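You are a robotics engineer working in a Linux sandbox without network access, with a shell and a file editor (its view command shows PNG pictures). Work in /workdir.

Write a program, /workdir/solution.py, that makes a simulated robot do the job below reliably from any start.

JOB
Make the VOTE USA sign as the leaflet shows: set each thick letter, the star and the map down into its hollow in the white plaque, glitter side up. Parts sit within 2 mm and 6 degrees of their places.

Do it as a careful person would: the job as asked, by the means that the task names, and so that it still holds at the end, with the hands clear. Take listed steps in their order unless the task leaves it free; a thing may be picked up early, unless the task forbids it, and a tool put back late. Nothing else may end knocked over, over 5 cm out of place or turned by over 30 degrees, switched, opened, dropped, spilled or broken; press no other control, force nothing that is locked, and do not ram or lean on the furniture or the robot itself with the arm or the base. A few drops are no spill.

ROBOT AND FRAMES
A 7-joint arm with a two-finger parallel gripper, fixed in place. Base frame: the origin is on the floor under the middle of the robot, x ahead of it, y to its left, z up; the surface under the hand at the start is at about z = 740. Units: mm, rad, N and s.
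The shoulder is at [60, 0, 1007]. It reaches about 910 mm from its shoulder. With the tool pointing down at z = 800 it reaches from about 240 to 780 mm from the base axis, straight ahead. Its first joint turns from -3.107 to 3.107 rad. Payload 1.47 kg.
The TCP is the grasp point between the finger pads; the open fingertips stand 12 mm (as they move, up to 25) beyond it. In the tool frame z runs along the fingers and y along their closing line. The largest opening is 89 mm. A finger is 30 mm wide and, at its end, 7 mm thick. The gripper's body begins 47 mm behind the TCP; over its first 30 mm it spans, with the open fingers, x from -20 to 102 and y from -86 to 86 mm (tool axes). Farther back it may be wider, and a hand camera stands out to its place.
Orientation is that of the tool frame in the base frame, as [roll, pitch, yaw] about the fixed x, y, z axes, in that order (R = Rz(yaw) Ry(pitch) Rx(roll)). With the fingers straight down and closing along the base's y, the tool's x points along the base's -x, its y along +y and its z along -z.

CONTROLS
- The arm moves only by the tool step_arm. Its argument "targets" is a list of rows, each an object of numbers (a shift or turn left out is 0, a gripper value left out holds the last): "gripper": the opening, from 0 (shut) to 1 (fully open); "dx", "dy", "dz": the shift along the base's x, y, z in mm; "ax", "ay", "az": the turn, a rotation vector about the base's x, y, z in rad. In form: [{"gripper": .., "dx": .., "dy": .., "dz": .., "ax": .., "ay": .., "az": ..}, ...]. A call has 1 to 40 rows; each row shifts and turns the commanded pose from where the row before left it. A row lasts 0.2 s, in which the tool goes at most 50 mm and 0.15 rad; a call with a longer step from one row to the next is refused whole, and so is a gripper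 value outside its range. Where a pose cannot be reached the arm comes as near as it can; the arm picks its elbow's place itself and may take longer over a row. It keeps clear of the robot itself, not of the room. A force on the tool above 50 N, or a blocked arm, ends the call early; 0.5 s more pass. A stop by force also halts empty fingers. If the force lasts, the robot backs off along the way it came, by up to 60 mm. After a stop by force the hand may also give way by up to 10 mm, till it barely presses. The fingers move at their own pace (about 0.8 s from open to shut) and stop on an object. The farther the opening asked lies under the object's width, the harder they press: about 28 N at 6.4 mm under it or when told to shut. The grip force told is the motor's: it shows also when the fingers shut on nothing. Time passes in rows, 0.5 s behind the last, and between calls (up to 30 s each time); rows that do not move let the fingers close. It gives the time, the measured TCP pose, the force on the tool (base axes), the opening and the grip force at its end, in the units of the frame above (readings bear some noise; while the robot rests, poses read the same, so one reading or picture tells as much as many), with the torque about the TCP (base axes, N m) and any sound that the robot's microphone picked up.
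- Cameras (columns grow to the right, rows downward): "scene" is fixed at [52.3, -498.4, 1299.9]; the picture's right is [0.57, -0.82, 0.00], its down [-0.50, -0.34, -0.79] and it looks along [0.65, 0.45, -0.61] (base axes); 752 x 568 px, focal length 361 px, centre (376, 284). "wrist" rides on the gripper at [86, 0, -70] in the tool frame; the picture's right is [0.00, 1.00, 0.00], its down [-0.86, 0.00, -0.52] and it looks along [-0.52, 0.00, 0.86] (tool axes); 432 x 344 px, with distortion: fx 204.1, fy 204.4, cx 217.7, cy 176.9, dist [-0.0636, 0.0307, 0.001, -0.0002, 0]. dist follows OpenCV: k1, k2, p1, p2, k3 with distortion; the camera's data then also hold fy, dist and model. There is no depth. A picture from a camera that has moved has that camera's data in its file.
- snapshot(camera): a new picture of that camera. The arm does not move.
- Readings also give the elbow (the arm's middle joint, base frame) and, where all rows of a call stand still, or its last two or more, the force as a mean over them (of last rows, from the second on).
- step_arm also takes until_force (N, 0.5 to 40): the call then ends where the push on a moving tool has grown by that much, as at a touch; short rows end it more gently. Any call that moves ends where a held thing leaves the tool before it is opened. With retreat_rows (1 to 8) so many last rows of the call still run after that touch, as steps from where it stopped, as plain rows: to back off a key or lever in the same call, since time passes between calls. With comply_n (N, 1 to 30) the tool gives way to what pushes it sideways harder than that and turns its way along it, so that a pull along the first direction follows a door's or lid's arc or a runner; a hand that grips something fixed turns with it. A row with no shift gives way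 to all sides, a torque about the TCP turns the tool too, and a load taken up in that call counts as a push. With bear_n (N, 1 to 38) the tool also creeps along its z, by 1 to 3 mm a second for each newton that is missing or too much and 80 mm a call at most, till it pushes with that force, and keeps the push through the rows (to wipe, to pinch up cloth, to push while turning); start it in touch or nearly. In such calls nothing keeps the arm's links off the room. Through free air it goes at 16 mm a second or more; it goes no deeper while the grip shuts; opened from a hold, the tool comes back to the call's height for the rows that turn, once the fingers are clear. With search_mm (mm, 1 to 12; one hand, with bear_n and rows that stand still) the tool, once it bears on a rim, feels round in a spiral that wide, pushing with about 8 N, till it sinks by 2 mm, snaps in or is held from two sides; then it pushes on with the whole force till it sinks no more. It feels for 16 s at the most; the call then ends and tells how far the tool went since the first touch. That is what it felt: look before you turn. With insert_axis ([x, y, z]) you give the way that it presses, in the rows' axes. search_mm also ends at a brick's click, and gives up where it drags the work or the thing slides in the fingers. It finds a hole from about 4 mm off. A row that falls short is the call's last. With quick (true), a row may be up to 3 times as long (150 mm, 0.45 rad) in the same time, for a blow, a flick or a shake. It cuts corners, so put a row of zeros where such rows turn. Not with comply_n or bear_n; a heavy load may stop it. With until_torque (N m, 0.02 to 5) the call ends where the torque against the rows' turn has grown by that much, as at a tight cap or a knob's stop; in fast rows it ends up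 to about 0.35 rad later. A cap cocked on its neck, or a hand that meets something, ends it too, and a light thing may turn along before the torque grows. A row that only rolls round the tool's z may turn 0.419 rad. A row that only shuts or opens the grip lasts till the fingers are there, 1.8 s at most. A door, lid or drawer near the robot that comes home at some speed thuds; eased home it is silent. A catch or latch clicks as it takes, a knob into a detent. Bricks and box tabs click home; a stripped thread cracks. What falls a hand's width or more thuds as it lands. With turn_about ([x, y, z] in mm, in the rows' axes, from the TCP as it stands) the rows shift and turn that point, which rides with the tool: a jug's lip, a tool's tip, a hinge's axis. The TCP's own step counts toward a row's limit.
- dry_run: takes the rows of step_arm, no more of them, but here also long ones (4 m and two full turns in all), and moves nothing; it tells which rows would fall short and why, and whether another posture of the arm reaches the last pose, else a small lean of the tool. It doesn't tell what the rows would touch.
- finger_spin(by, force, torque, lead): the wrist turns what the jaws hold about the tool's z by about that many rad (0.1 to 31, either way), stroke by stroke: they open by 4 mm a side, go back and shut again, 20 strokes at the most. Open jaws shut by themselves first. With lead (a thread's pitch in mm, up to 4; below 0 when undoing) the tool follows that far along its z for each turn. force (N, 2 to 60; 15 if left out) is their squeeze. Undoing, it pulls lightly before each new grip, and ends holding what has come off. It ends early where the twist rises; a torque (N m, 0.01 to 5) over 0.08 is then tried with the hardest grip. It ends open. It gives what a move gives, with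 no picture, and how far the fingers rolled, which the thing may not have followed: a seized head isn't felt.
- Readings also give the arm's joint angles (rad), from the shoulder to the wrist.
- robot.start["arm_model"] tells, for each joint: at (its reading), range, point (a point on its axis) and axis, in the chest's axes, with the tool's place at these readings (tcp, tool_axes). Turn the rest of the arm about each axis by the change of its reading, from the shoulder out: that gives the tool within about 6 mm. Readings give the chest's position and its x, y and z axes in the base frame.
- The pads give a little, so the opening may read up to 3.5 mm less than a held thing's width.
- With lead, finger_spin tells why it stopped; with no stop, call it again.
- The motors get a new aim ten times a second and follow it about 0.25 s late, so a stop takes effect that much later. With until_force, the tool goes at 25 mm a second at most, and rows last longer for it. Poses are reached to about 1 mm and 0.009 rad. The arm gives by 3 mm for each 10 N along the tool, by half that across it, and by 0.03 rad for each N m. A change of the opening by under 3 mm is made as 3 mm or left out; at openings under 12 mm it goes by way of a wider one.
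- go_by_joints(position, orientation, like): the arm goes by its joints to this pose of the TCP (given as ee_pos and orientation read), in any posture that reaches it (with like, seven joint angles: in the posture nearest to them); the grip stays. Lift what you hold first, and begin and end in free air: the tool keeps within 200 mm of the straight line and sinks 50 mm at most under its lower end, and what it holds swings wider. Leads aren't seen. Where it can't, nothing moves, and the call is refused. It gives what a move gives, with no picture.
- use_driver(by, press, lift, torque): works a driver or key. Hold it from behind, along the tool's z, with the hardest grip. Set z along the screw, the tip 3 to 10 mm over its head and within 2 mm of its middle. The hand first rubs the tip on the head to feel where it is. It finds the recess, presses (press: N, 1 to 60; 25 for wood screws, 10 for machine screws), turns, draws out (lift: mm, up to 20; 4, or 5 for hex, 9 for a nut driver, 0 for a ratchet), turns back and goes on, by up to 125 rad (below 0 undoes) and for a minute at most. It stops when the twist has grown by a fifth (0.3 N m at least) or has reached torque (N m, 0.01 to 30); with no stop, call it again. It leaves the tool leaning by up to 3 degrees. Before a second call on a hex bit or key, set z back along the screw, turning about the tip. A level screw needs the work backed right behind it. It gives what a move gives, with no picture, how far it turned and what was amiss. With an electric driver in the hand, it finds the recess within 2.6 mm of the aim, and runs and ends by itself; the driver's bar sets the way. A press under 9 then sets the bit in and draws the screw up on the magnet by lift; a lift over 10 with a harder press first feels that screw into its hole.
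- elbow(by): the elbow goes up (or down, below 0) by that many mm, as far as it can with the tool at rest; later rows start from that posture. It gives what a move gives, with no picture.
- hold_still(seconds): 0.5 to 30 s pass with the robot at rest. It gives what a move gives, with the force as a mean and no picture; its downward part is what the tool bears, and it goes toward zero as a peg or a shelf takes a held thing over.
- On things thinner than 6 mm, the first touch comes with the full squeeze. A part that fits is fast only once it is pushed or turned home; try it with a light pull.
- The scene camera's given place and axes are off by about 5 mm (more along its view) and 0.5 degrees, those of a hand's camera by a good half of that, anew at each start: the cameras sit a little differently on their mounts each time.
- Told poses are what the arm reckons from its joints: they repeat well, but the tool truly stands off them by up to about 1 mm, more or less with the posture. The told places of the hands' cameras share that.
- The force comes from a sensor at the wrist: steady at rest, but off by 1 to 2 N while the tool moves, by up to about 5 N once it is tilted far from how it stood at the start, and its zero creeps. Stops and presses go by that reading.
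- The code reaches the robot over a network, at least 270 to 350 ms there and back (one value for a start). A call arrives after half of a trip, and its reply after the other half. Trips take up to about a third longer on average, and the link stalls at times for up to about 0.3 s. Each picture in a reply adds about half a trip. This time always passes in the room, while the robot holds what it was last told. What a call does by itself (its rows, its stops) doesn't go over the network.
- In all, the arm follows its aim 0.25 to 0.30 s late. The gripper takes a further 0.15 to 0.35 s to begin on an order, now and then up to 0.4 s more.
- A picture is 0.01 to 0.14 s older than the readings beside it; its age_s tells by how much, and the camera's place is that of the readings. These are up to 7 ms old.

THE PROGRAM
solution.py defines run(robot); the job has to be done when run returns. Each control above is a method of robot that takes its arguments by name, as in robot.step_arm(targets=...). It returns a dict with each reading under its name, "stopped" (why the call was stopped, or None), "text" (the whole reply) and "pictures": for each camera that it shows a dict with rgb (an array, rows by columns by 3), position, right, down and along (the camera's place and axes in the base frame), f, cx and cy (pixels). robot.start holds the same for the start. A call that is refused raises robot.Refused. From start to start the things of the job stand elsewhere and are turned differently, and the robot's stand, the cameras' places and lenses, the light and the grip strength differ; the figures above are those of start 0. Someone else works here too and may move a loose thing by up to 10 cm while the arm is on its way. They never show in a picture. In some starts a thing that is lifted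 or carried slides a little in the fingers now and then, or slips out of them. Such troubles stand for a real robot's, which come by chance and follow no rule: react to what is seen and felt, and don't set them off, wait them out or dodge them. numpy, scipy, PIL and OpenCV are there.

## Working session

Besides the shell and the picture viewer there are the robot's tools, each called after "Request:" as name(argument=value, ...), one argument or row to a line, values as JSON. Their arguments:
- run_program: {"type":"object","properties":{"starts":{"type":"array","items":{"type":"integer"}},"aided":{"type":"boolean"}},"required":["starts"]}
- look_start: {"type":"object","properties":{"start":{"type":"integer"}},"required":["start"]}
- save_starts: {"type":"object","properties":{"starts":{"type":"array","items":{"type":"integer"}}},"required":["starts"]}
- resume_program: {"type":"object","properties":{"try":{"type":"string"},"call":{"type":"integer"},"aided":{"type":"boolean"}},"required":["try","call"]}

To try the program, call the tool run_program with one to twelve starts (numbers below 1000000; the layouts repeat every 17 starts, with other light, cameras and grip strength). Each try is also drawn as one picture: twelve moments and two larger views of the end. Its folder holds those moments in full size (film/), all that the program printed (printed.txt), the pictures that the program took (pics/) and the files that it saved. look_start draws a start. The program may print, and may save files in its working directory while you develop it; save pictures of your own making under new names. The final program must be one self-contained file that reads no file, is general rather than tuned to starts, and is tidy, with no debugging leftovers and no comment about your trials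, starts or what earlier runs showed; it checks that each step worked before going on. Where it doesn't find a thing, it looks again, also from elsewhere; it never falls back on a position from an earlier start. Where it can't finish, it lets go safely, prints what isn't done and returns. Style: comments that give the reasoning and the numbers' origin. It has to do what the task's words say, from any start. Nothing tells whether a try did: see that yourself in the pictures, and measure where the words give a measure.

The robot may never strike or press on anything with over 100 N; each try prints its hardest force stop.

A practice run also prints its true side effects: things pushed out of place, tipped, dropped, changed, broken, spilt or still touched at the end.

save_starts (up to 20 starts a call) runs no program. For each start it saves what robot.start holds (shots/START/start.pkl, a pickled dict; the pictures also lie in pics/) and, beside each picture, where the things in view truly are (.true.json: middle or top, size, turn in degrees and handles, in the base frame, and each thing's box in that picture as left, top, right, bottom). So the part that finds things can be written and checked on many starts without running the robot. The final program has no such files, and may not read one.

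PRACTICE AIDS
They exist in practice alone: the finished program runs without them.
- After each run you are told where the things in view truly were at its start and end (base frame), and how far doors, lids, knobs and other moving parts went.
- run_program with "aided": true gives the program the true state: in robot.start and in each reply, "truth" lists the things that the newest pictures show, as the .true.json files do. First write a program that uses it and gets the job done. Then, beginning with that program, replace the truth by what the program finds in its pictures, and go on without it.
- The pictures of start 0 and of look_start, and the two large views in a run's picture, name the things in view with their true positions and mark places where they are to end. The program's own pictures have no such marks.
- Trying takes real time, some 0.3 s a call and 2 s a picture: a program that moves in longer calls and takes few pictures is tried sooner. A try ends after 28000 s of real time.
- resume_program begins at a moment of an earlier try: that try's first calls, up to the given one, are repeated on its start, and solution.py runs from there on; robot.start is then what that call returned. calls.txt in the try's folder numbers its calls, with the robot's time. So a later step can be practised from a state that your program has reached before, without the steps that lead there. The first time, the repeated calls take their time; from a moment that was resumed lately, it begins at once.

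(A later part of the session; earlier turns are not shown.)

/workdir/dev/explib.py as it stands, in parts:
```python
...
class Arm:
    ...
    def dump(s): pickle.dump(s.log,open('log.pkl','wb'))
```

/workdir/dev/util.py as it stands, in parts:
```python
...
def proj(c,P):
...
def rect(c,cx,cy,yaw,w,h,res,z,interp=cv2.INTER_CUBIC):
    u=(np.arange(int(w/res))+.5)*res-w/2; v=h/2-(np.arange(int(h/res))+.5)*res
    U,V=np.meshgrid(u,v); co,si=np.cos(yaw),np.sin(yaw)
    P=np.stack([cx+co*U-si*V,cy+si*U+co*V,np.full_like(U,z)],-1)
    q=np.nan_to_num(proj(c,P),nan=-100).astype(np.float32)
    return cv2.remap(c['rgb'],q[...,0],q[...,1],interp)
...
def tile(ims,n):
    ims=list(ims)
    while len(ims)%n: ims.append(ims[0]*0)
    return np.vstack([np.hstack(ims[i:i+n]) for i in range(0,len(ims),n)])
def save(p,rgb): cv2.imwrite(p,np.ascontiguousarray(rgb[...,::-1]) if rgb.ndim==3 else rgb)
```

Request:
run_program(
  starts=[29,46,63],
  aided=true,
)

```text
start 29: the program ran to its end; ended at 169 s after 124 calls; force stops 0; side effects: none; picture: runs/005_start29/film.png
truly, at the start (base frame, mm): sign plaque middle [446.0, -69.0, 749.0], turned -90.0 degrees; thick v letter middle [339.0, -343.0, 748.0], turned 59.0 degrees; thick o letter middle [361.0, -261.0, 748.0], turned -165.0 degrees; thick t letter middle [484.0, -393.0, 748.0], turned -119.0 degrees; thick e letter middle [507.0, -290.0, 748.0], turned -60.0 degrees; thick u letter middle [409.0, -344.0, 748.0], turned -88.0 degrees; thick s letter middle [321.0, -434.0, 748.0], turned 74.0 degrees; thick a letter middle [400.0, -437.0, 748.0], turned 139.0 degrees; thick red star middle [502.0, -474.0, 748.0], turned 33.0 degrees; thick glitter map inlay middle [323.0, -12.0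, 748.0], turned 57.0 degrees; sign leaflet middle [651.0, -145.0, 873.0], turned -90.0 degrees; thumb nut middle [340.0, 241.0, 746.0], turned -90.0 degrees; clamp frame middle [455.0, 290.0, 757.0], turned -88.0 degrees; frame rest middle [455.0, 290.0, 746.0], turned -90.0 degrees; thumb nut middle [320.0, 299.0, 746.0], turned -90.0 degrees
truly, at the end (base frame, mm): sign plaque middle [446.0, -69.0, 749.0], turned -90.0 degrees; thick v letter middle [339.0, -343.0, 748.0], turned 59.0 degrees; thick o letter middle [432.0, -278.0, 748.0], turned -170.0 degrees; thick t letter middle [484.0, -393.0, 748.0], turned -119.0 degrees; thick e letter middle [507.0, -290.0, 748.0], turned -60.0 degrees; thick u letter middle [409.0, -344.0, 748.0], turned -88.0 degrees; thick s letter middle [321.0, -434.0, 748.0], turned 74.0 degrees; thick a letter middle [400.0, -437.0, 748.0], turned 139.0 degrees; thick red star middle [502.0, -474.0, 748.0], turned 33.0 degrees; thick glitter map inlay middle [323.0, -12.0, 748.0], turned 57.0 degrees; sign leaflet middle [651.0, -145.0, 873.0], turned -90.0 degrees; thumb nut middle [340.0, 241.0, 746.0], turned -90.0 degrees; clamp frame middle [455.0, 290.0, 757.0], turned -88.0 degrees; frame rest middle [455.0, 290.0, 746.0], turned -90.0 degrees; thumb nut middle [320.0, 299.0, 746.0], turned -90.0 degrees; thumb nut middle [340.0, 357.0, 746.0], turned -90.0 degrees
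None ["joints allow a turn about the tool's z of: [5.585, -1.222]"]
t t 153.7 p [446.1 -69.  789.7] err [ 0.1  0.  -0.3] [-0.     -0.0016 -0.0048] j [0.864, 0.169, -1.011, 2.525, 0.281, 0.543, -1.948] F [0.1, -0.1, -0.2] open 0.0 19.3 None ["joints allow a turn about the tool's z of: [5.585, -1.222]"]
touch plaque t 156.6 p [446.5 -69.3 781.7] err [ 0.5 -0.3  5.7] [-0.     -0.0016 -0.0048] j [0.827, 0.204, -0.967, 2.522, 0.34, 0.525, -1.991] F [0.3, 0.5, 0.7] open 0.0 18.5 stopped in row 10: the force on the tool changed by as much as was asked; the commanded pose now lies on the row's line, as far along as the tool got ["joints allow a turn about the tool's z of: [5.585, -1.222]", "stopped in row 10: the force on the tool changed by as much as was asked; the commanded pose now lies on the row's line, as far along as the tool got"]
hold t 158.5 p [446.3 -69.3 781.7] err [ 0.3 -0.3  5.7] [-0.     -0.0016 -0.0048] j [0.827, 0.204, -0.967, 2.524, 0.339, 0.525, -1.991] F [0.3, 0.2, -0.2] open 0.0 18.2 None ['mean force: [0.25, 0.11, -0.21]']
t t 159.8 p [445.4 -68.7 799.8] err [-0.6  0.3 -0.2] [-0.     -0.0016 -0.0048] j [0.894, 0.115, -1.052, 2.527, 0.188, 0.564, -1.881] F [0.3, 0.2, -0.2] open 0.0 18.3 None ["joints allow a turn about the tool's z of: [5.585, -1.222]"]
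t t 161.3 p [475.7 -19.8 790.2] err [-0.3  0.2  0.2] [ 0.      0.0006 -0.0048] j [0.876, 0.248, -0.899, 2.433, 0.356, 0.581, -1.873] F [0.2, 0.0, 0.0] open 0.0 19.0 None ["joints allow a turn about the tool's z of: [5.411, -1.222]"]
touch hollow t 165.4 p [476.1 -19.8 775.7] err [0.1 0.2 9.7] [-0.     -0.0016 -0.0048] j [0.829, 0.293, -0.841, 2.431, 0.426, 0.55, -1.925] F [0.3, -0.1, 0.2] open 0.0 18.9 stopped in row 16: the force on the tool changed by as much as was asked; the commanded pose now lies on the row's line, as far along as the tool got ["joints allow a turn about the tool's z of: [5.411, -1.222]", "stopped in row 16: the force on the tool changed by as much as was asked; the commanded pose now lies on the row's line, as far along as the tool got"]
hold t 167.3 p [476.  -19.7 775.7] err [0.  0.3 9.7] [-0.     -0.0016 -0.0048] j [0.829, 0.293, -0.841, 2.431, 0.426, 0.55, -1.925] F [-0.1, -0.1, 0.1] open 0.0 18.3 None ['mean force: [-0.14, 0.0, 0.02]']
t t 168.6 p [475.9 -19.8 800.6] err [-0.1  0.2  0.6] [-0.     -0.0016 -0.0048] j [0.894, 0.208, -0.923, 2.433, 0.295, 0.602, -1.831] F [0.2, 0.2, -0.4] open 0.0 18.3 None ["joints allow a turn about the tool's z of: [5.411, -1.222]"]

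start 46: the program ran to its end; ended at 161 s after 124 calls; force stops 0; side effects: none; picture: runs/005_start46/film.png
truly, at the start (base frame, mm): sign plaque middle [446.0, -69.0, 749.0], turned -90.0 degrees; thick v letter middle [339.0, -343.0, 748.0], turned 59.0 degrees; thick o letter middle [361.0, -261.0, 748.0], turned -165.0 degrees; thick t letter middle [484.0, -393.0, 748.0], turned -119.0 degrees; thick e letter middle [507.0, -290.0, 748.0], turned -60.0 degrees; thick u letter middle [409.0, -344.0, 748.0], turned -88.0 degrees; thick s letter middle [321.0, -434.0, 748.0], turned 74.0 degrees; thick a letter middle [400.0, -437.0, 748.0], turned 139.0 degrees; thick red star middle [502.0, -474.0, 748.0], turned 33.0 degrees; thick glitter map inlay middle [323.0, -12.0, 748.0], turned 57.0 degrees; thumb nut middle [340.0, 241.0, 746.0], turned -90.0 degrees; clamp frame middle [455.0, 290.0, 757.0], turned -88.0 degrees; frame rest middle [455.0, 290.0, 746.0], turned -90.0 degrees; thumb nut middle [320.0, 299.0, 746.0], turned -90.0 degrees; thumb nut middle [340.0, 357.0, 746.0], turned -90.0 degrees; sign leaflet middle [651.0, -145.0, 873.0], turned -90.0 degrees
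truly, at the end (base frame, mm): sign plaque middle [446.0, -69.0, 749.0], turned -90.0 degrees; thick v letter middle [339.0, -343.0, 748.0], turned 59.0 degrees; thick o letter middle [361.0, -261.0, 748.0], turned -165.0 degrees; thick t letter middle [484.0, -393.0, 748.0], turned -119.0 degrees; thick e letter middle [507.0, -290.0, 748.0], turned -60.0 degrees; thick u letter middle [409.0, -344.0, 748.0], turned -88.0 degrees; thick s letter middle [321.0, -434.0, 748.0], turned 74.0 degrees; thick a letter middle [400.0, -437.0, 748.0], turned 139.0 degrees; thick red star middle [502.0, -474.0, 748.0], turned 33.0 degrees; thick glitter map inlay middle [323.0, -12.0, 748.0], turned 57.0 degrees; sign leaflet middle [651.0, -145.0, 873.0], turned -90.0 degrees; thumb nut middle [340.0, 241.0, 746.0], turned -90.0 degrees; clamp frame middle [455.0, 290.0, 757.0], turned -88.0 degrees; frame rest middle [455.0, 290.0, 746.0], turned -90.0 degrees; thumb nut middle [320.0, 299.0, 746.0], turned -90.0 degrees; thumb nut middle [340.0, 357.0, 746.0], turned -90.0 degrees
e ["joints allow a turn about the tool's z of: [5.585, -1.047]"]
t t 146.5 p [445.4 -68.5 789.9] err [-0.6  0.5 -0.1] [ 0.002   0.0006 -0.0038] j [1.204, 0.424, -1.33, 2.491, 0.703, 0.668, -2.257] F [0.4, 0.0, 0.1] open 0.0 22.3 None ["joints allow a turn about the tool's z of: [5.585, -1.047]"]
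touch plaque t 149.3 p [445.6 -69.  782.4] err [-0.4  0.   6.4] [ 0.002   0.0006 -0.0038] j [1.157, 0.433, -1.274, 2.489, 0.726, 0.651, -2.274] F [0.1, -0.1, 0.2] open 0.0 22.1 stopped in row 10: the force on the tool changed by as much as was asked; the commanded pose now lies on the row's line, as far along as the tool got ["joints allow a turn about the tool's z of: [5.585, -1.047]", "stopped in row 10: the force on the tool changed by as much as was asked; the commanded pose now lies on the row's line, as far along as the tool got"]
hold t 151.1 p [445.6 -68.9 782.4] err [-0.4  0.1  6.4] [ 0.002   0.0006 -0.0038] j [1.157, 0.433, -1.276, 2.491, 0.726, 0.651, -2.274] F [0.2, 0.2, 0.2] open 0.0 22.7 None ['mean force: [0.11, 0.01, 0.23]']
t t 152.4 p [445.7 -68.9 799.9] err [-0.3  0.1 -0.1] [ 0.002  -0.0016 -0.0038] j [1.258, 0.403, -1.393, 2.492, 0.658, 0.686, -2.227] F [0.0, -0.2, -0.1] open 0.0 22.7 None ["joints allow a turn about the tool's z of: [5.585, -1.047]"]
t t 153.9 p [476.1 -19.5 789.6] err [ 0.1  0.5 -0.4] [ 0.002   0.0006 -0.0038] j [1.206, 0.482, -1.225, 2.398, 0.733, 0.71, -2.145] F [-0.1, -0.2, 0.2] open 0.0 22.8 None ["joints allow a turn about the tool's z of: [5.585, -1.222]"]
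touch hollow t 157.9 p [476.3 -19.9 776.1] err [ 0.3  0.1 10.1] [ 0.002   0.0006 -0.0038] j [1.147, 0.503, -1.155, 2.395, 0.775, 0.684, -2.173] F [0.2, 0.1, 0.2] open 0.0 22.3 stopped in row 16: the force on the tool changed by as much as was asked; the commanded pose now lies on the row's line, as far along as the tool got ["joints allow a turn about the tool's z of: [5.585, -1.222]", "stopped in row 16: the force on the tool changed by as much as was asked; the commanded pose now lies on the row's line, as far along as the tool got"]
hold t 159.7 p [476.2 -19.8 776.2] err [ 0.2  0.2 10.2] [ 0.002   0.0006 -0.0038] j [1.147, 0.503, -1.155, 2.395, 0.775, 0.684, -2.173] F [0.3, 0.4, 0.1] open 0.0 22.1 None ['mean force: [0.13, 0.14, 0.03]']
t t 161.0 p [475.5 -20.1 800.1] err [-0.5 -0.1  0.1] [ 0.002  -0.0016 -0.0038] j [1.243, 0.449, -1.272, 2.402, 0.682, 0.721, -2.114] F [0.2, 0.4, 0.2] open 0.0 23.2 None ["joints allow a turn about the tool's z of: [5.585, -1.222]"]

start 63: the program ran to its end; ended at 159 s after 124 calls; force stops 0; side effects: none; picture: runs/005_start63/film.png
truly, at the start (base frame, mm): sign plaque middle [446.0, -69.0, 749.0], turned -90.0 degrees; thick v letter middle [339.0, -343.0, 748.0], turned 59.0 degrees; thick o letter middle [361.0, -261.0, 748.0], turned -165.0 degrees; thick t letter middle [484.0, -393.0, 748.0], turned -119.0 degrees; thick e letter middle [507.0, -290.0, 748.0], turned -60.0 degrees; thick u letter middle [409.0, -344.0, 748.0], turned -88.0 degrees; thick s letter middle [321.0, -434.0, 748.0], turned 74.0 degrees; thick a letter middle [400.0, -437.0, 748.0], turned 139.0 degrees; thick red star middle [502.0, -474.0, 748.0], turned 33.0 degrees; thick glitter map inlay middle [323.0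, -12.0, 748.0], turned 57.0 degrees; sign leaflet middle [651.0, -145.0, 873.0], turned -90.0 degrees; thumb nut middle [340.0, 241.0, 746.0], turned -90.0 degrees
truly, at the end (base frame, mm): sign plaque middle [446.0, -69.0, 749.0], turned -90.0 degrees; thick v letter middle [339.0, -343.0, 748.0], turned 59.0 degrees; thick o letter middle [361.0, -261.0, 748.0], turned -165.0 degrees; thick t letter middle [484.0, -393.0, 748.0], turned -119.0 degrees; thick e letter middle [507.0, -290.0, 748.0], turned -60.0 degrees; thick u letter middle [409.0, -344.0, 748.0], turned -88.0 degrees; thick s letter middle [321.0, -434.0, 748.0], turned 74.0 degrees; thick a letter middle [400.0, -437.0, 748.0], turned 139.0 degrees; thick red star middle [502.0, -474.0, 748.0], turned 33.0 degrees; thick glitter map inlay middle [323.0, -12.0, 748.0], turned 57.0 degrees; sign leaflet middle [651.0, -145.0, 873.0], turned -90.0 degrees; thumb nut middle [340.0, 241.0, 746.0], turned -90.0 degrees; clamp frame middle [455.0, 290.0, 757.0], turned -88.0 degrees; frame rest middle [455.0, 290.0, 746.0], turned -90.0 degrees; thumb nut middle [320.0, 299.0, 746.0], turned -90.0 degrees; thumb nut middle [340.0, 357.0, 746.0], turned -90.0 degrees
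nts allow a turn about the tool's z of: [5.585, -1.222]"]
t t 143.9 p [446.3 -69.3 790.1] err [ 0.3 -0.3  0.1] [-0.002  -0.0004  0.0002] j [0.506, 0.112, -0.668, 2.529, 0.134, 0.529, -1.847] F [-0.4, 0.0, -0.7] open 0.0 16.1 None ["joints allow a turn about the tool's z of: [5.585, -1.222]"]
touch plaque t 146.7 p [446.1 -69.5 781.8] err [ 0.1 -0.5  5.8] [-0.002  -0.0004  0.0002] j [0.496, 0.14, -0.653, 2.531, 0.175, 0.504, -1.876] F [0.0, -0.2, -0.4] open 0.0 16.0 stopped in row 10: the force on the tool changed by as much as was asked; the commanded pose now lies on the row's line, as far along as the tool got ["joints allow a turn about the tool's z of: [5.585, -1.222]", "stopped in row 10: the force on the tool changed by as much as was asked; the commanded pose now lies on the row's line, as far along as the tool got"]
hold t 148.6 p [446.  -69.5 781.8] err [ 0.  -0.5  5.8] [ 0.     -0.0004  0.0002] j [0.496, 0.14, -0.653, 2.531, 0.175, 0.504, -1.876] F [-0.3, -0.2, -0.5] open 0.0 15.6 None ['mean force: [-0.15, -0.25, -0.54]']
t t 149.8 p [445.6 -69.3 800.2] err [-0.4 -0.3  0.2] [-0.002  -0.0016  0.0002] j [0.51, 0.072, -0.679, 2.529, 0.084, 0.557, -1.81] F [-0.3, 0.1, -0.9] open 0.0 15.8 None ["joints allow a turn about the tool's z of: [5.585, -1.222]"]
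t t 151.3 p [475.5 -19.8 789.9] err [-0.5  0.2 -0.1] [-0.002  -0.0004  0.0002] j [0.553, 0.182, -0.585, 2.442, 0.187, 0.557, -1.754] F [-0.2, -0.2, -0.7] open 0.0 15.9 None ["joints allow a turn about the tool's z of: [5.411, -1.396]"]
touch hollow t 155.4 p [476.3 -19.8 775.8] err [0.3 0.2 9.8] [-0.002  -0.0004  0.0002] j [0.531, 0.227, -0.555, 2.44, 0.239, 0.52, -1.792] F [-0.2, 0.0, -0.3] open 0.0 15.9 stopped in row 17: the force on the tool changed by as much as was asked; the commanded pose now lies on the row's line, as far along as the tool got ["joints allow a turn about the tool's z of: [5.411, -1.396]", "stopped in row 17: the force on the tool changed by as much as was asked; the commanded pose now lies on the row's line, as far along as the tool got"]
hold t 157.3 p [476.2 -19.8 775.8] err [0.2 0.2 9.8] [-0.002  -0.0004  0.0002] j [0.531, 0.227, -0.555, 2.44, 0.239, 0.52, -1.792] F [-0.3, -0.2, -0.7] open 0.0 15.6 None ['mean force: [-0.09, -0.17, -0.68]']
t t 158.5 p [475.6 -19.5 799.9] err [-0.4  0.5 -0.1] [-0.002  -0.0004  0.0002] j [0.553, 0.148, -0.59, 2.44, 0.148, 0.583, -1.726] F [-0.5, -0.2, -0.9] open 0.0 15.5 None ["joints allow a turn about the tool's z of: [5.411, -1.396]"]
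```

```bash
cd /workdir/dev; grep -h "touch table" ../runs/005_*/printed.txt | cut -c1-120; cat > plq0.py <<'E'
from util import *
from scipy import ndimage as ni
L=pickle.load(open('../runs/005_start46/log.pkl','rb'))
ims=[]
for s in (29,46,63):
    L=pickle.load(open(f'../runs/005_start{s}/log.pkl','rb'))
    ims.append(rect(L[1]['pic'],446,-69,-np.pi/2,300,170,.4,758))
    ims.append(rect(L[9]['pic'],446,-69,-np.pi/2,300,170,.4,758))
save('a.png',tile(ims,2))
E
python3 plq0.py
```

```text
touch table t 147.0 p [381.6 129.4 764.2] err [ 1.6 -0.6  6.2] [-0.     -0.0016 -0.0048] j [1.14, 0.068, -0.735, 2.695, 
touch table t 139.9 p [378.7 129.4 764.3] err [-1.3 -0.6  6.3] [ 0.002   0.0006 -0.0038] j [1.932, 0.546, -1.414, 2.63, 
touch table t 137.5 p [380.6 130.3 764.1] err [0.6 0.3 6.1] [-0.002  -0.0004  0.0002] j [0.808, 0.052, -0.412, 2.698, 0.
```

View /workdir/dev/a.png

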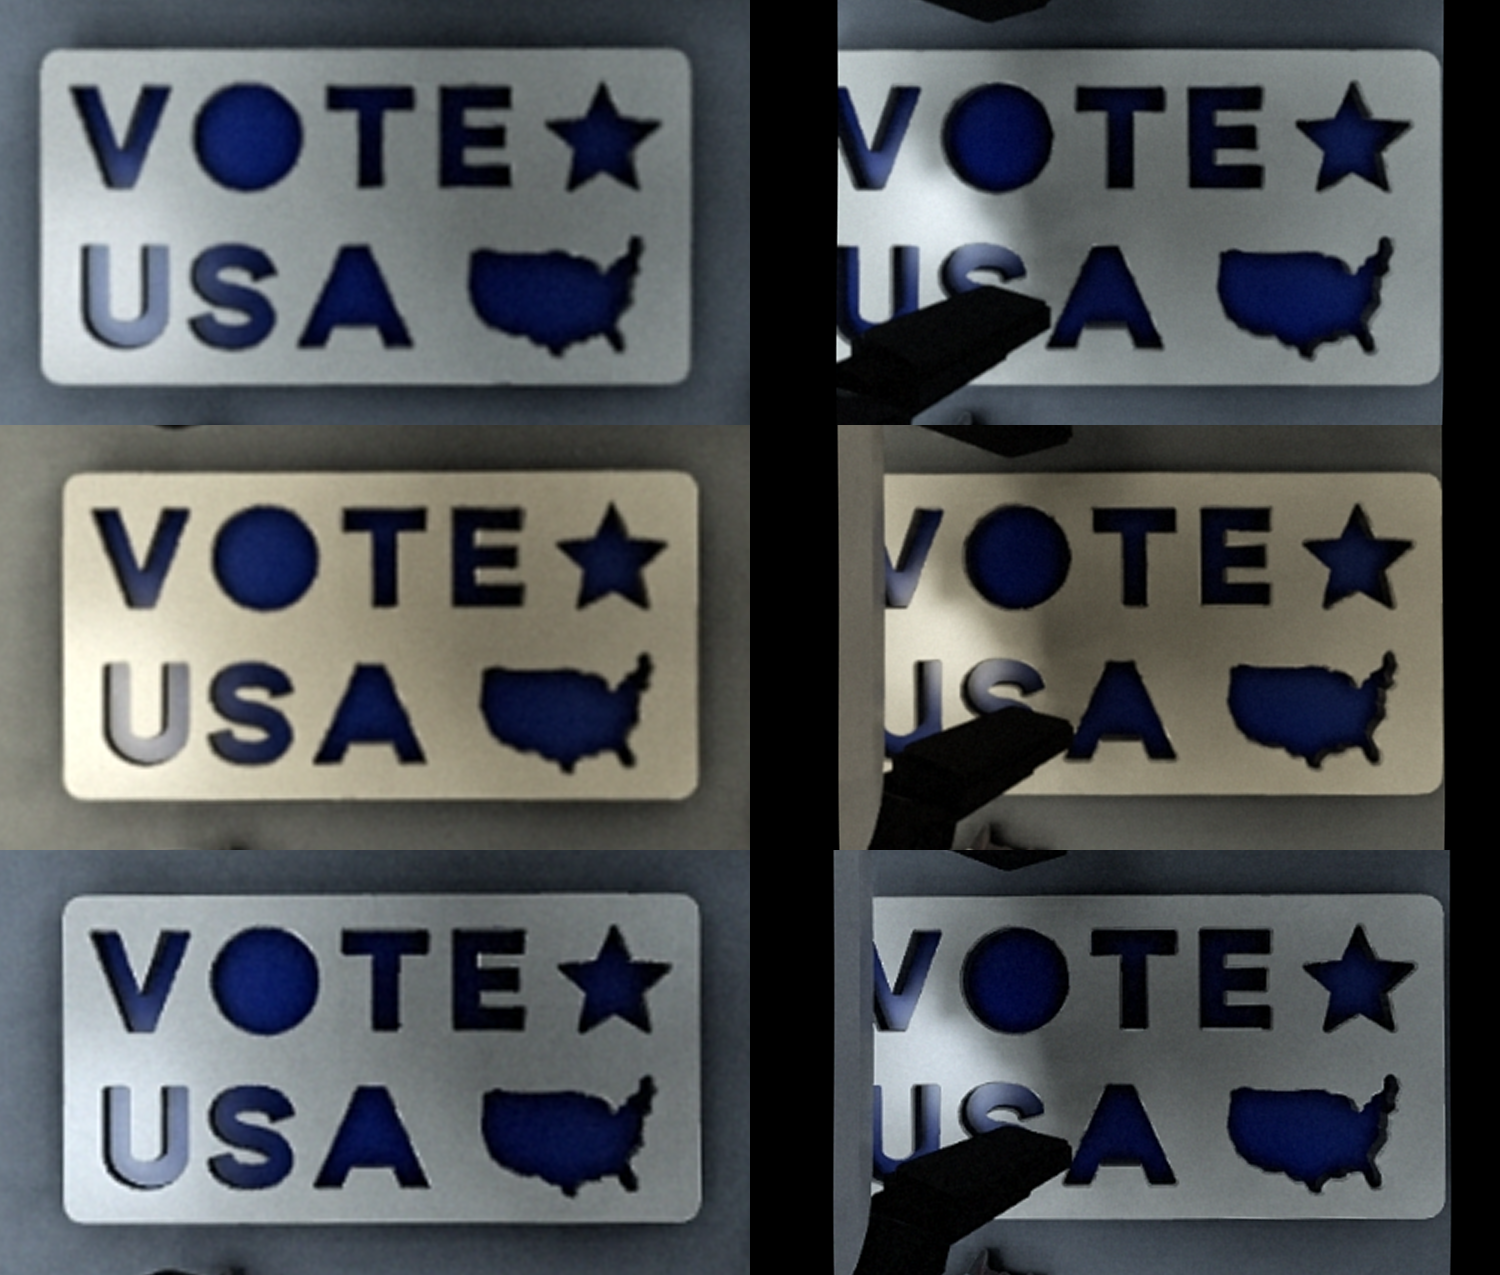

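```bash
cd /workdir/dev; cat > plq1.py <<'E'
from util import *
from scipy import ndimage as ni
from scipy.spatial.transform import Rotation as Rot
from scipy.optimize import least_squares
import sys
np.set_printoptions(suppress=True,precision=3,linewidth=160)
RES=.1;W,H=280,154
def contours(N,res,level,w=W,h=H):
    m=(N>level).astype(np.uint8)
    cs,_=cv2.findContours(m,cv2.RETR_LIST,cv2.CHAIN_APPROX_NONE)
    out=[]
    for c in cs:
        if cv2.contourArea(c)*res*res<300: continue
        c=c[:,0].astype(float)
        c=ni.gaussian_filter1d(c,3,axis=0,mode='wrap')
        out.append(np.stack([(c[:,0]+.5)*res-w/2,h/2-(c[:,1]+.5)*res],1))
    return out
def resample(c,step):
    c=np.vstack([c,c[:1]]); s=np.r_[0,np.cumsum(np.linalg.norm(np.diff(c,axis=0),axis=1))]
    t=np.arange(0,s[-1],step); f=lambda t:np.stack([np.interp(t%s[-1],s,c[:,i]) for i in (0,1)],1)
    d=f(t+.7)-f(t-.7); d/=np.linalg.norm(d,axis=1)[:,None]
    return f(t),np.stack([d[:,1],-d[:,0]],1)
def area(c): return .5*np.sum(c[:,0]*np.roll(c[:,1],-1)-c[:,1]*np.roll(c[:,0],-1))
def model(cs,step=1.5):
    P=[];N=[]
    for c in cs:
        if area(c)<0:c=c[::-1]
        p,n=resample(c,step)
        P.append(p);N.append(n if area(c)<10000 else -n)   # towards white
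    return np.vstack(P),np.vstack(N)
def camfix(c,v):
    A=np.array([c['right'],c['down'],c['along']]).T
    A2=A@Rot.from_rotvec(v[3:6]/200).as_matrix()
    d=dict(c); d['position']=c['position']+A@v[:3]; d['right'],d['down'],d['along']=A2.T
    if len(v)>6: d['f']=c['f']*(1+v[6]/100); d['fy']=c['fy']*(1+v[6]/100)
    if len(v)>7: d['cx']=c['cx']+v[7]; d['cy']=c['cy']+v[8]
    if len(v)>9: d['dist']=c['dist']+np.array([v[9]/100,0,0,0,0])
    return d
def world(P,pose=(446,-69,-np.pi/2,758)):
    co,si=np.cos(pose[2]),np.sin(pose[2])
    return np.stack([pose[0]+co*P[...,0]-si*P[...,1],pose[1]+si*P[...,0]+co*P[...,1],np.full(P.shape[:-1],pose[3])],-1)
def measure(c,P,N,reach):
    img=c['rgb'][...,0].astype(np.float32)
    q=proj(c,world(P)); t=proj(c,world(P+.1*np.stack([N[:,1],-N[:,0]],1)))-q; n0=proj(c,world(P+.1*N))-q
    n=np.stack([t[:,1],-t[:,0]],1); n/=np.linalg.norm(n,axis=1)[:,None]; n*=np.sign((n*n0).sum(1))[:,None]
    s=np.arange(-reach-1,reach+1.01,.25)
    Q=np.nan_to_num(q[:,None]+s[None,:,None]*n[:,None],nan=-100).astype(np.float32)
    v=cv2.remap(img,Q[...,0],Q[...,1],cv2.INTER_CUBIC,borderMode=cv2.BORDER_REPLICATE)
    g=(v[:,8:]-v[:,:-8]); s=s[4:-4]
    k=np.clip(np.argmax(g,1),1,len(s)-2); i=np.arange(len(k))
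    a,b,d=g[i,k-1],g[i,k],g[i,k+1]
    off=s[k]+.25*np.clip(.5*(a-d)/np.minimum(a-2*b+d,-1e-6),-1,1)
    ok=(q[:,0]>4)&(q[:,0]<427)&(q[:,1]>4)&(q[:,1]<320)&(b>.25*v[i,k+8])&(v[i,k+8]>50)&(abs(off)<reach-.3)
    return q+off[:,None]*n,n,ok
def fitview(c,P,N,v0=None,reaches=(10,7,5,3,2,2)):
    v=np.zeros(7) if v0 is None else v0
    for reach in reaches:
        m,n,ok=measure(camfix(c,v[:6]),P,N,reach)
        f=lambda v:np.r_[((proj(camfix(c,v[:6]),world(P[ok]))-m[ok])*n[ok]).sum(1)+v[6],v[:6]*.02,v[6]*(1 if reach<4 else 100)]
        r=least_squares(f,v,loss='cauchy',f_scale=reach/6); v=r.x
    return v,m[ok],n[ok],ok,np.median(abs(r.fun))
def norm(im,res):
    r=im[...,0].astype(np.float32)
    k=int(2/res); small=cv2.resize(r,None,fx=1/k,fy=1/k,interpolation=cv2.INTER_AREA)
    return r
if __name__=='__main__':
    runs={s:pickle.load(open(f'../runs/005_start{s}/log.pkl','rb')) for s in (29,46,63)}
    im=rect(runs[29][1]['pic'],446,-69,-np.pi/2,300,170,.2,758).astype(float)
    im=ni.gaussian_filter(im,(2,2,0))
    bg=ni.gaussian_filter(ni.grey_closing(im[...,0],size=(130,130)),20)
    Nn=np.where(im[...,2]>im[...,0]*1.22,0,im[...,0])/np.maximum(bg,120)
    cs=contours(Nn,.2,.62,300,170); print([int(abs(area(c))) for c in cs])
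    big=max(cs,key=lambda c:abs(area(c))); ctr=(big.max(0)+big.min(0))/2; print(ctr,big.max(0)-big.min(0))
    cs=[c-ctr for c in cs if c is not big]
    t=np.linspace(0,np.pi/2,12); rr=np.vstack([np.array([sx*122,sy*59])+8*np.stack([np.cos(t+k*np.pi/2),np.sin(t+k*np.pi/2)],1) for k,(sx,sy) in enumerate([(1,1),(-1,1),(-1,-1),(1,-1)])])
    cs.append(rr)
    V={}
    for it in range(3):
        P,N=model(cs)
        acc=np.zeros((int(H/RES),int(W/RES)));wt=acc.copy()
        U,Vv=np.meshgrid((np.arange(acc.shape[1])+.5)*RES-W/2,H/2-(np.arange(acc.shape[0])+.5)*RES)
        G=world(np.stack([U,Vv],-1))
        wm=np.zeros(acc.shape,np.uint8)
        for c in sorted(cs,key=lambda c:-abs(area(c))):
            cv2.fillPoly(wm,[np.round(np.stack([(c[:,0]+W/2)/RES,(H/2-c[:,1])/RES],1)).astype(np.int32)],1 if abs(area(c))>10000 else 0)
        wm=cv2.erode(wm,np.ones((35,35),np.uint8)).astype(np.float32)
        for s,L in runs.items():
            prev=None
            for i,l in enumerate(L):
                if l['tag']!='plaque': continue
                c=l['pic']
                v,m,n,ok,e=fitview(c,P,N,V.get((s,i),prev),*([] if it==0 else [(3,2,2)])); V[s,i]=v
                if e<.3: prev=v if prev is None else prev
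                if it==2: print(s,i,v,ok.sum(),round(e,3))
                if i>11 and i<len(L)-4 or i==1 or e>.3: continue
                cc=camfix(c,v[:6]); q=proj(cc,G).astype(np.float32)
                r=cv2.remap(c['rgb'][...,0].astype(np.float32),q[...,0],q[...,1],cv2.INTER_CUBIC)
                fm=np.ones((344,432),np.float32); fm[200:,:160]=0; fm[200:,275:]=0; fm[215:]=0; fm[:3]=0
                w=cv2.remap(fm,q[...,0],q[...,1],cv2.INTER_LINEAR)
                sm=lambda x:cv2.resize(cv2.GaussianBlur(cv2.resize(x,None,fx=.1,fy=.1,interpolation=cv2.INTER_AREA),(0,0),5),x.shape[::-1])
                wh=sm(r*wm*w)/(sm(wm*w)+1e-6)
                d=G-cc['position']; ang=np.hypot(d[...,0],d[...,1])/abs(d[...,2])
                w=w*np.exp(-(ang/.3)**2)*(sm(wm*w)>1e-4)
                acc+=w*r/np.maximum(wh,20); wt+=w
        A=acc/np.maximum(wt,1e-9)
        cs=[c for c in contours(A,RES,.55) if abs(area(c))<10000]+[rr]
    save('a.png',np.clip(cv2.resize(A,None,fx=.7,fy=.7)*220,0,255).astype(np.uint8))
    pickle.dump((cs,V,A),open('plq.pkl','wb'))
    for c in cs: print(((c.max(0)+c.min(0))/2),c.max(0)-c.min(0))
E
time python3 plq1.py
```

```text
[930, 1076, 1069, 2305, 709, 885, 1008, 1537, 990, 35139]
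[-4.556 -1.834] [262.51  137.567]
29 1 [-3.177 -6.587 -0.308 -1.77   1.084  0.246 -0.17 ] 1609 0.168
29 2 [-2.619 -4.524 -0.782 -0.771  0.919  0.206 -0.326] 977 0.169
29 3 [-2.546 -4.772 -0.916 -0.791  1.071 -0.035 -0.311] 1165 0.146
29 4 [-2.445 -5.02  -0.461 -0.446  0.871 -0.072 -0.26 ] 1171 0.179
29 5 [-2.245 -5.091 -0.306 -0.921  0.252 -0.221 -0.25 ] 898 0.203
29 6 [-2.757 -5.173 -0.245 -1.021  0.801 -0.326 -0.219] 576 0.191
29 7 [-2.947 -5.     0.231 -0.621  1.188  0.533 -0.193] 652 0.265
29 8 [-2.685 -5.407  0.058 -1.145  0.976  0.315 -0.286] 900 0.22
29 9 [-2.364 -4.723 -0.332 -0.406  0.376  0.08  -0.259] 1140 0.167
29 10 [-2.29  -5.11  -0.343 -0.85   0.365  0.072 -0.28 ] 1178 0.212
29 11 [-1.914 -4.562 -0.543 -0.289 -0.044  0.05  -0.338] 977 0.165
29 39 [-2.223 -3.788  0.491 -0.694  0.383 -0.108 -0.284] 1462 0.188
29 40 [-2.139 -4.177 -0.634 -0.173  0.758  0.143 -0.189] 1349 0.204
29 41 [-1.422 -4.68  -1.005 -0.357  0.327  0.157 -0.18 ] 1310 0.207
29 42 [ 0.595 -3.962 -0.706 -0.257 -0.255 -0.123 -0.283] 1314 0.193
29 43 [ 0.408 -3.113 -0.296 -0.093  0.129 -0.033 -0.285] 1303 0.173
29 44 [-1.014 -2.39   0.151  0.313  0.546 -0.292 -0.284] 1461 0.192
29 45 [-1.298 -1.413  0.21   0.353  0.924 -0.007 -0.245] 1609 0.164
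29 46 [ 0.478 -2.053 -0.1    0.163  0.098 -0.076 -0.213] 1517 0.162
29 47 [ 2.085 -3.228 -0.955 -0.246 -1.03  -0.415 -0.218] 1468 0.152
29 48 [-1.448 -5.478 -1.165 -1.17   0.54   0.327 -0.044] 1490 0.196
29 49 [-2.831 -4.388 -0.887 -0.606  1.203  0.375 -0.097] 1523 0.177
29 50 [-2.708 -4.245  0.196 -1.17   0.845  0.018 -0.248] 1609 0.158
29 51 [ 0.887 -2.389 -1.115  1.412 -0.496  0.221 -0.239] 930 0.204
29 52 [ 0.987 -2.938 -0.229  0.308 -0.853  0.225 -0.141] 1427 0.209
29 53 [ 0.628 -3.365 -0.011 -0.393 -0.625  0.119 -0.135] 1103 0.21
46 1 [ 0.127 -0.882 -6.049 -1.923  0.42   0.539 -0.099] 1586 0.149
46 2 [ 0.226  1.243 -6.525 -0.738  0.502  0.731 -0.305] 975 0.204
46 3 [ 0.344  1.003 -6.454 -0.891  0.257  0.379 -0.31 ] 1158 0.157
46 4 [ 0.555  0.94  -6.315 -0.776  0.174  0.353 -0.267] 1227 0.181
46 5 [ 1.595  0.499 -5.872 -1.413 -0.961  0.26  -0.28 ] 943 0.239
46 6 [ 1.187  0.4   -5.899 -1.809 -0.622  0.399 -0.287] 611 0.25
46 7 [ 0.221  0.969 -5.69  -0.822  0.473  0.481 -0.243] 710 0.251
46 8 [ 0.062 -0.09  -5.869 -2.03   0.778  0.695 -0.281] 955 0.213
46 9 [ 0.665  0.906 -6.33  -0.726 -0.18   0.374 -0.219] 1193 0.216
46 10 [ 0.533  0.634 -6.564 -1.248  0.023  0.616 -0.242] 1166 0.19
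46 11 [ 1.127  0.861 -6.759 -1.07  -0.863  0.44  -0.244] 976 0.145
46 39 [ 0.377  0.763 -5.913 -1.209 -0.011  0.287 -0.247] 1461 0.189
46 40 [ 0.729  1.697 -6.235 -0.385 -0.163  0.125 -0.164] 1335 0.175
46 41 [ 0.939  1.62  -6.145 -0.559 -0.22   0.391 -0.142] 1277 0.216
46 42 [ 0.615  2.755 -6.044  0.566 -0.512  0.193 -0.256] 1285 0.187
46 43 [-0.271  2.409 -5.806  0.382  0.164  0.461 -0.239] 1275 0.178
46 44 [-0.577  2.412 -6.501  0.513  0.649  0.323 -0.252] 1476 0.182
46 45 [-1.344  3.018 -6.165  0.43   1.134  0.625 -0.215] 1609 0.156
46 46 [ 0.392  3.168 -5.965  0.498  0.039  0.373 -0.173] 1503 0.151
46 47 [ 1.922  3.222 -5.97   0.531 -1.085  0.041 -0.158] 1450 0.15
46 48 [ 1.049  0.768 -6.398 -1.132 -0.337  0.457 -0.025] 1452 0.192
46 49 [ 0.466  1.283 -6.616 -0.583  0.178  0.398 -0.114] 1521 0.151
46 50 [-0.341  0.135 -6.259 -1.438  0.582  0.372 -0.203] 1609 0.149
46 51 [ 0.144  3.129 -6.58   1.706  0.048  0.53  -0.192] 930 0.179
46 52 [ 0.611  2.277 -5.724  0.902 -0.409  0.59  -0.1  ] 1426 0.193
46 53 [ 0.233  2.336 -5.688  0.527 -0.207  0.589 -0.066] 1086 0.177
63 1 [ 0.792 -0.922 -4.761 -2.207  0.5    0.733  0.071] 1607 0.135
63 2 [ 1.292  0.866 -5.46  -1.087  0.538  0.844 -0.063] 976 0.14
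63 3 [ 1.143  0.626 -5.241 -1.188  0.318  0.603 -0.102] 1164 0.162
63 4 [ 1.439  0.467 -5.24  -1.26  -0.028  0.672 -0.065] 1307 0.216
63 5 [ 1.764 -0.02  -4.765 -1.412 -0.189  0.763 -0.024] 947 0.241
63 6 [ 0.906  1.004 -5.054 -0.356  0.79   0.778  0.071] 634 0.284
63 7 [ 1.385  0.137 -4.408 -1.432  0.26   1.236  0.009] 698 0.236
63 8 [ 1.741 -0.167 -4.633 -1.77  -0.257  0.711 -0.058] 971 0.174
63 9 [ 1.464  0.271 -5.141 -0.978 -0.217  0.718  0.026] 1206 0.188
63 10 [ 1.981  0.418 -5.249 -1.214 -0.726  0.677 -0.053] 1176 0.202
63 11 [ 2.139  0.685 -5.343 -1.122 -0.832  0.664 -0.079] 979 0.157
63 39 [ 1.299  0.765 -4.532 -1.312 -0.012  0.633 -0.026] 1452 0.183
63 40 [ 1.514  1.488 -5.116 -0.573  0.068  0.806  0.028] 1345 0.166
63 41 [ 1.955  1.417 -5.191 -0.467 -0.623  0.461  0.081] 1288 0.203
63 42 [ 2.024  2.585 -5.161  0.674 -1.061  0.318 -0.076] 1276 0.191
63 43 [ 1.804  2.828 -4.829  0.894 -0.388  0.533 -0.049] 1308 0.175
63 44 [ 1.045  2.569 -5.185  0.776  0.332  0.636 -0.085] 1482 0.174
63 45 [ 0.514  3.034 -4.936  0.693  0.935  0.996  0.001] 1609 0.164
63 46 [ 2.061  3.103 -4.767  0.962 -0.316  0.539  0.015] 1517 0.14
63 47 [ 3.455  2.895 -4.941  0.917 -1.695  0.062  0.046] 1464 0.159
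63 48 [ 2.009  0.583 -5.107 -1.125 -0.565  0.373  0.153] 1483 0.16
63 49 [ 1.034  1.082 -5.411 -0.941  0.299  0.784  0.104] 1520 0.132
63 50 [ 0.735  0.562 -4.672 -1.428  0.554  0.774 -0.017] 1609 0.143
63 51 [ 2.321  2.923 -6.071  2.25  -0.711  0.823  0.048] 975 0.145
63 52 [ 2.222  2.142 -5.029  0.726 -0.629  0.81   0.099] 1464 0.213
63 53 [ 2.004  1.618 -5.077  0.155 -0.374  0.565  0.132] 1114 0.213
[-95.763 -32.25 ] [34.826 41.8  ]
[ -3.422 -32.1  ] [46.716 41.7  ]
[-52.506 -32.188] [35.283 42.876]
[ 76.656 -31.96 ] [70.974 49.576]
[ 2.7   32.151] [35.7   41.598]
[44.525 32.201] [29.549 41.683]
[-97.731  32.215] [41.028 41.663]
[-46.493  31.95 ] [44.487 44.4  ]
[95.685 32.176] [46.059 44.41 ]
[0. 0.] [260. 134.]
real	0m43.962s
user	0m45.310s
sys	0m8.595s
```

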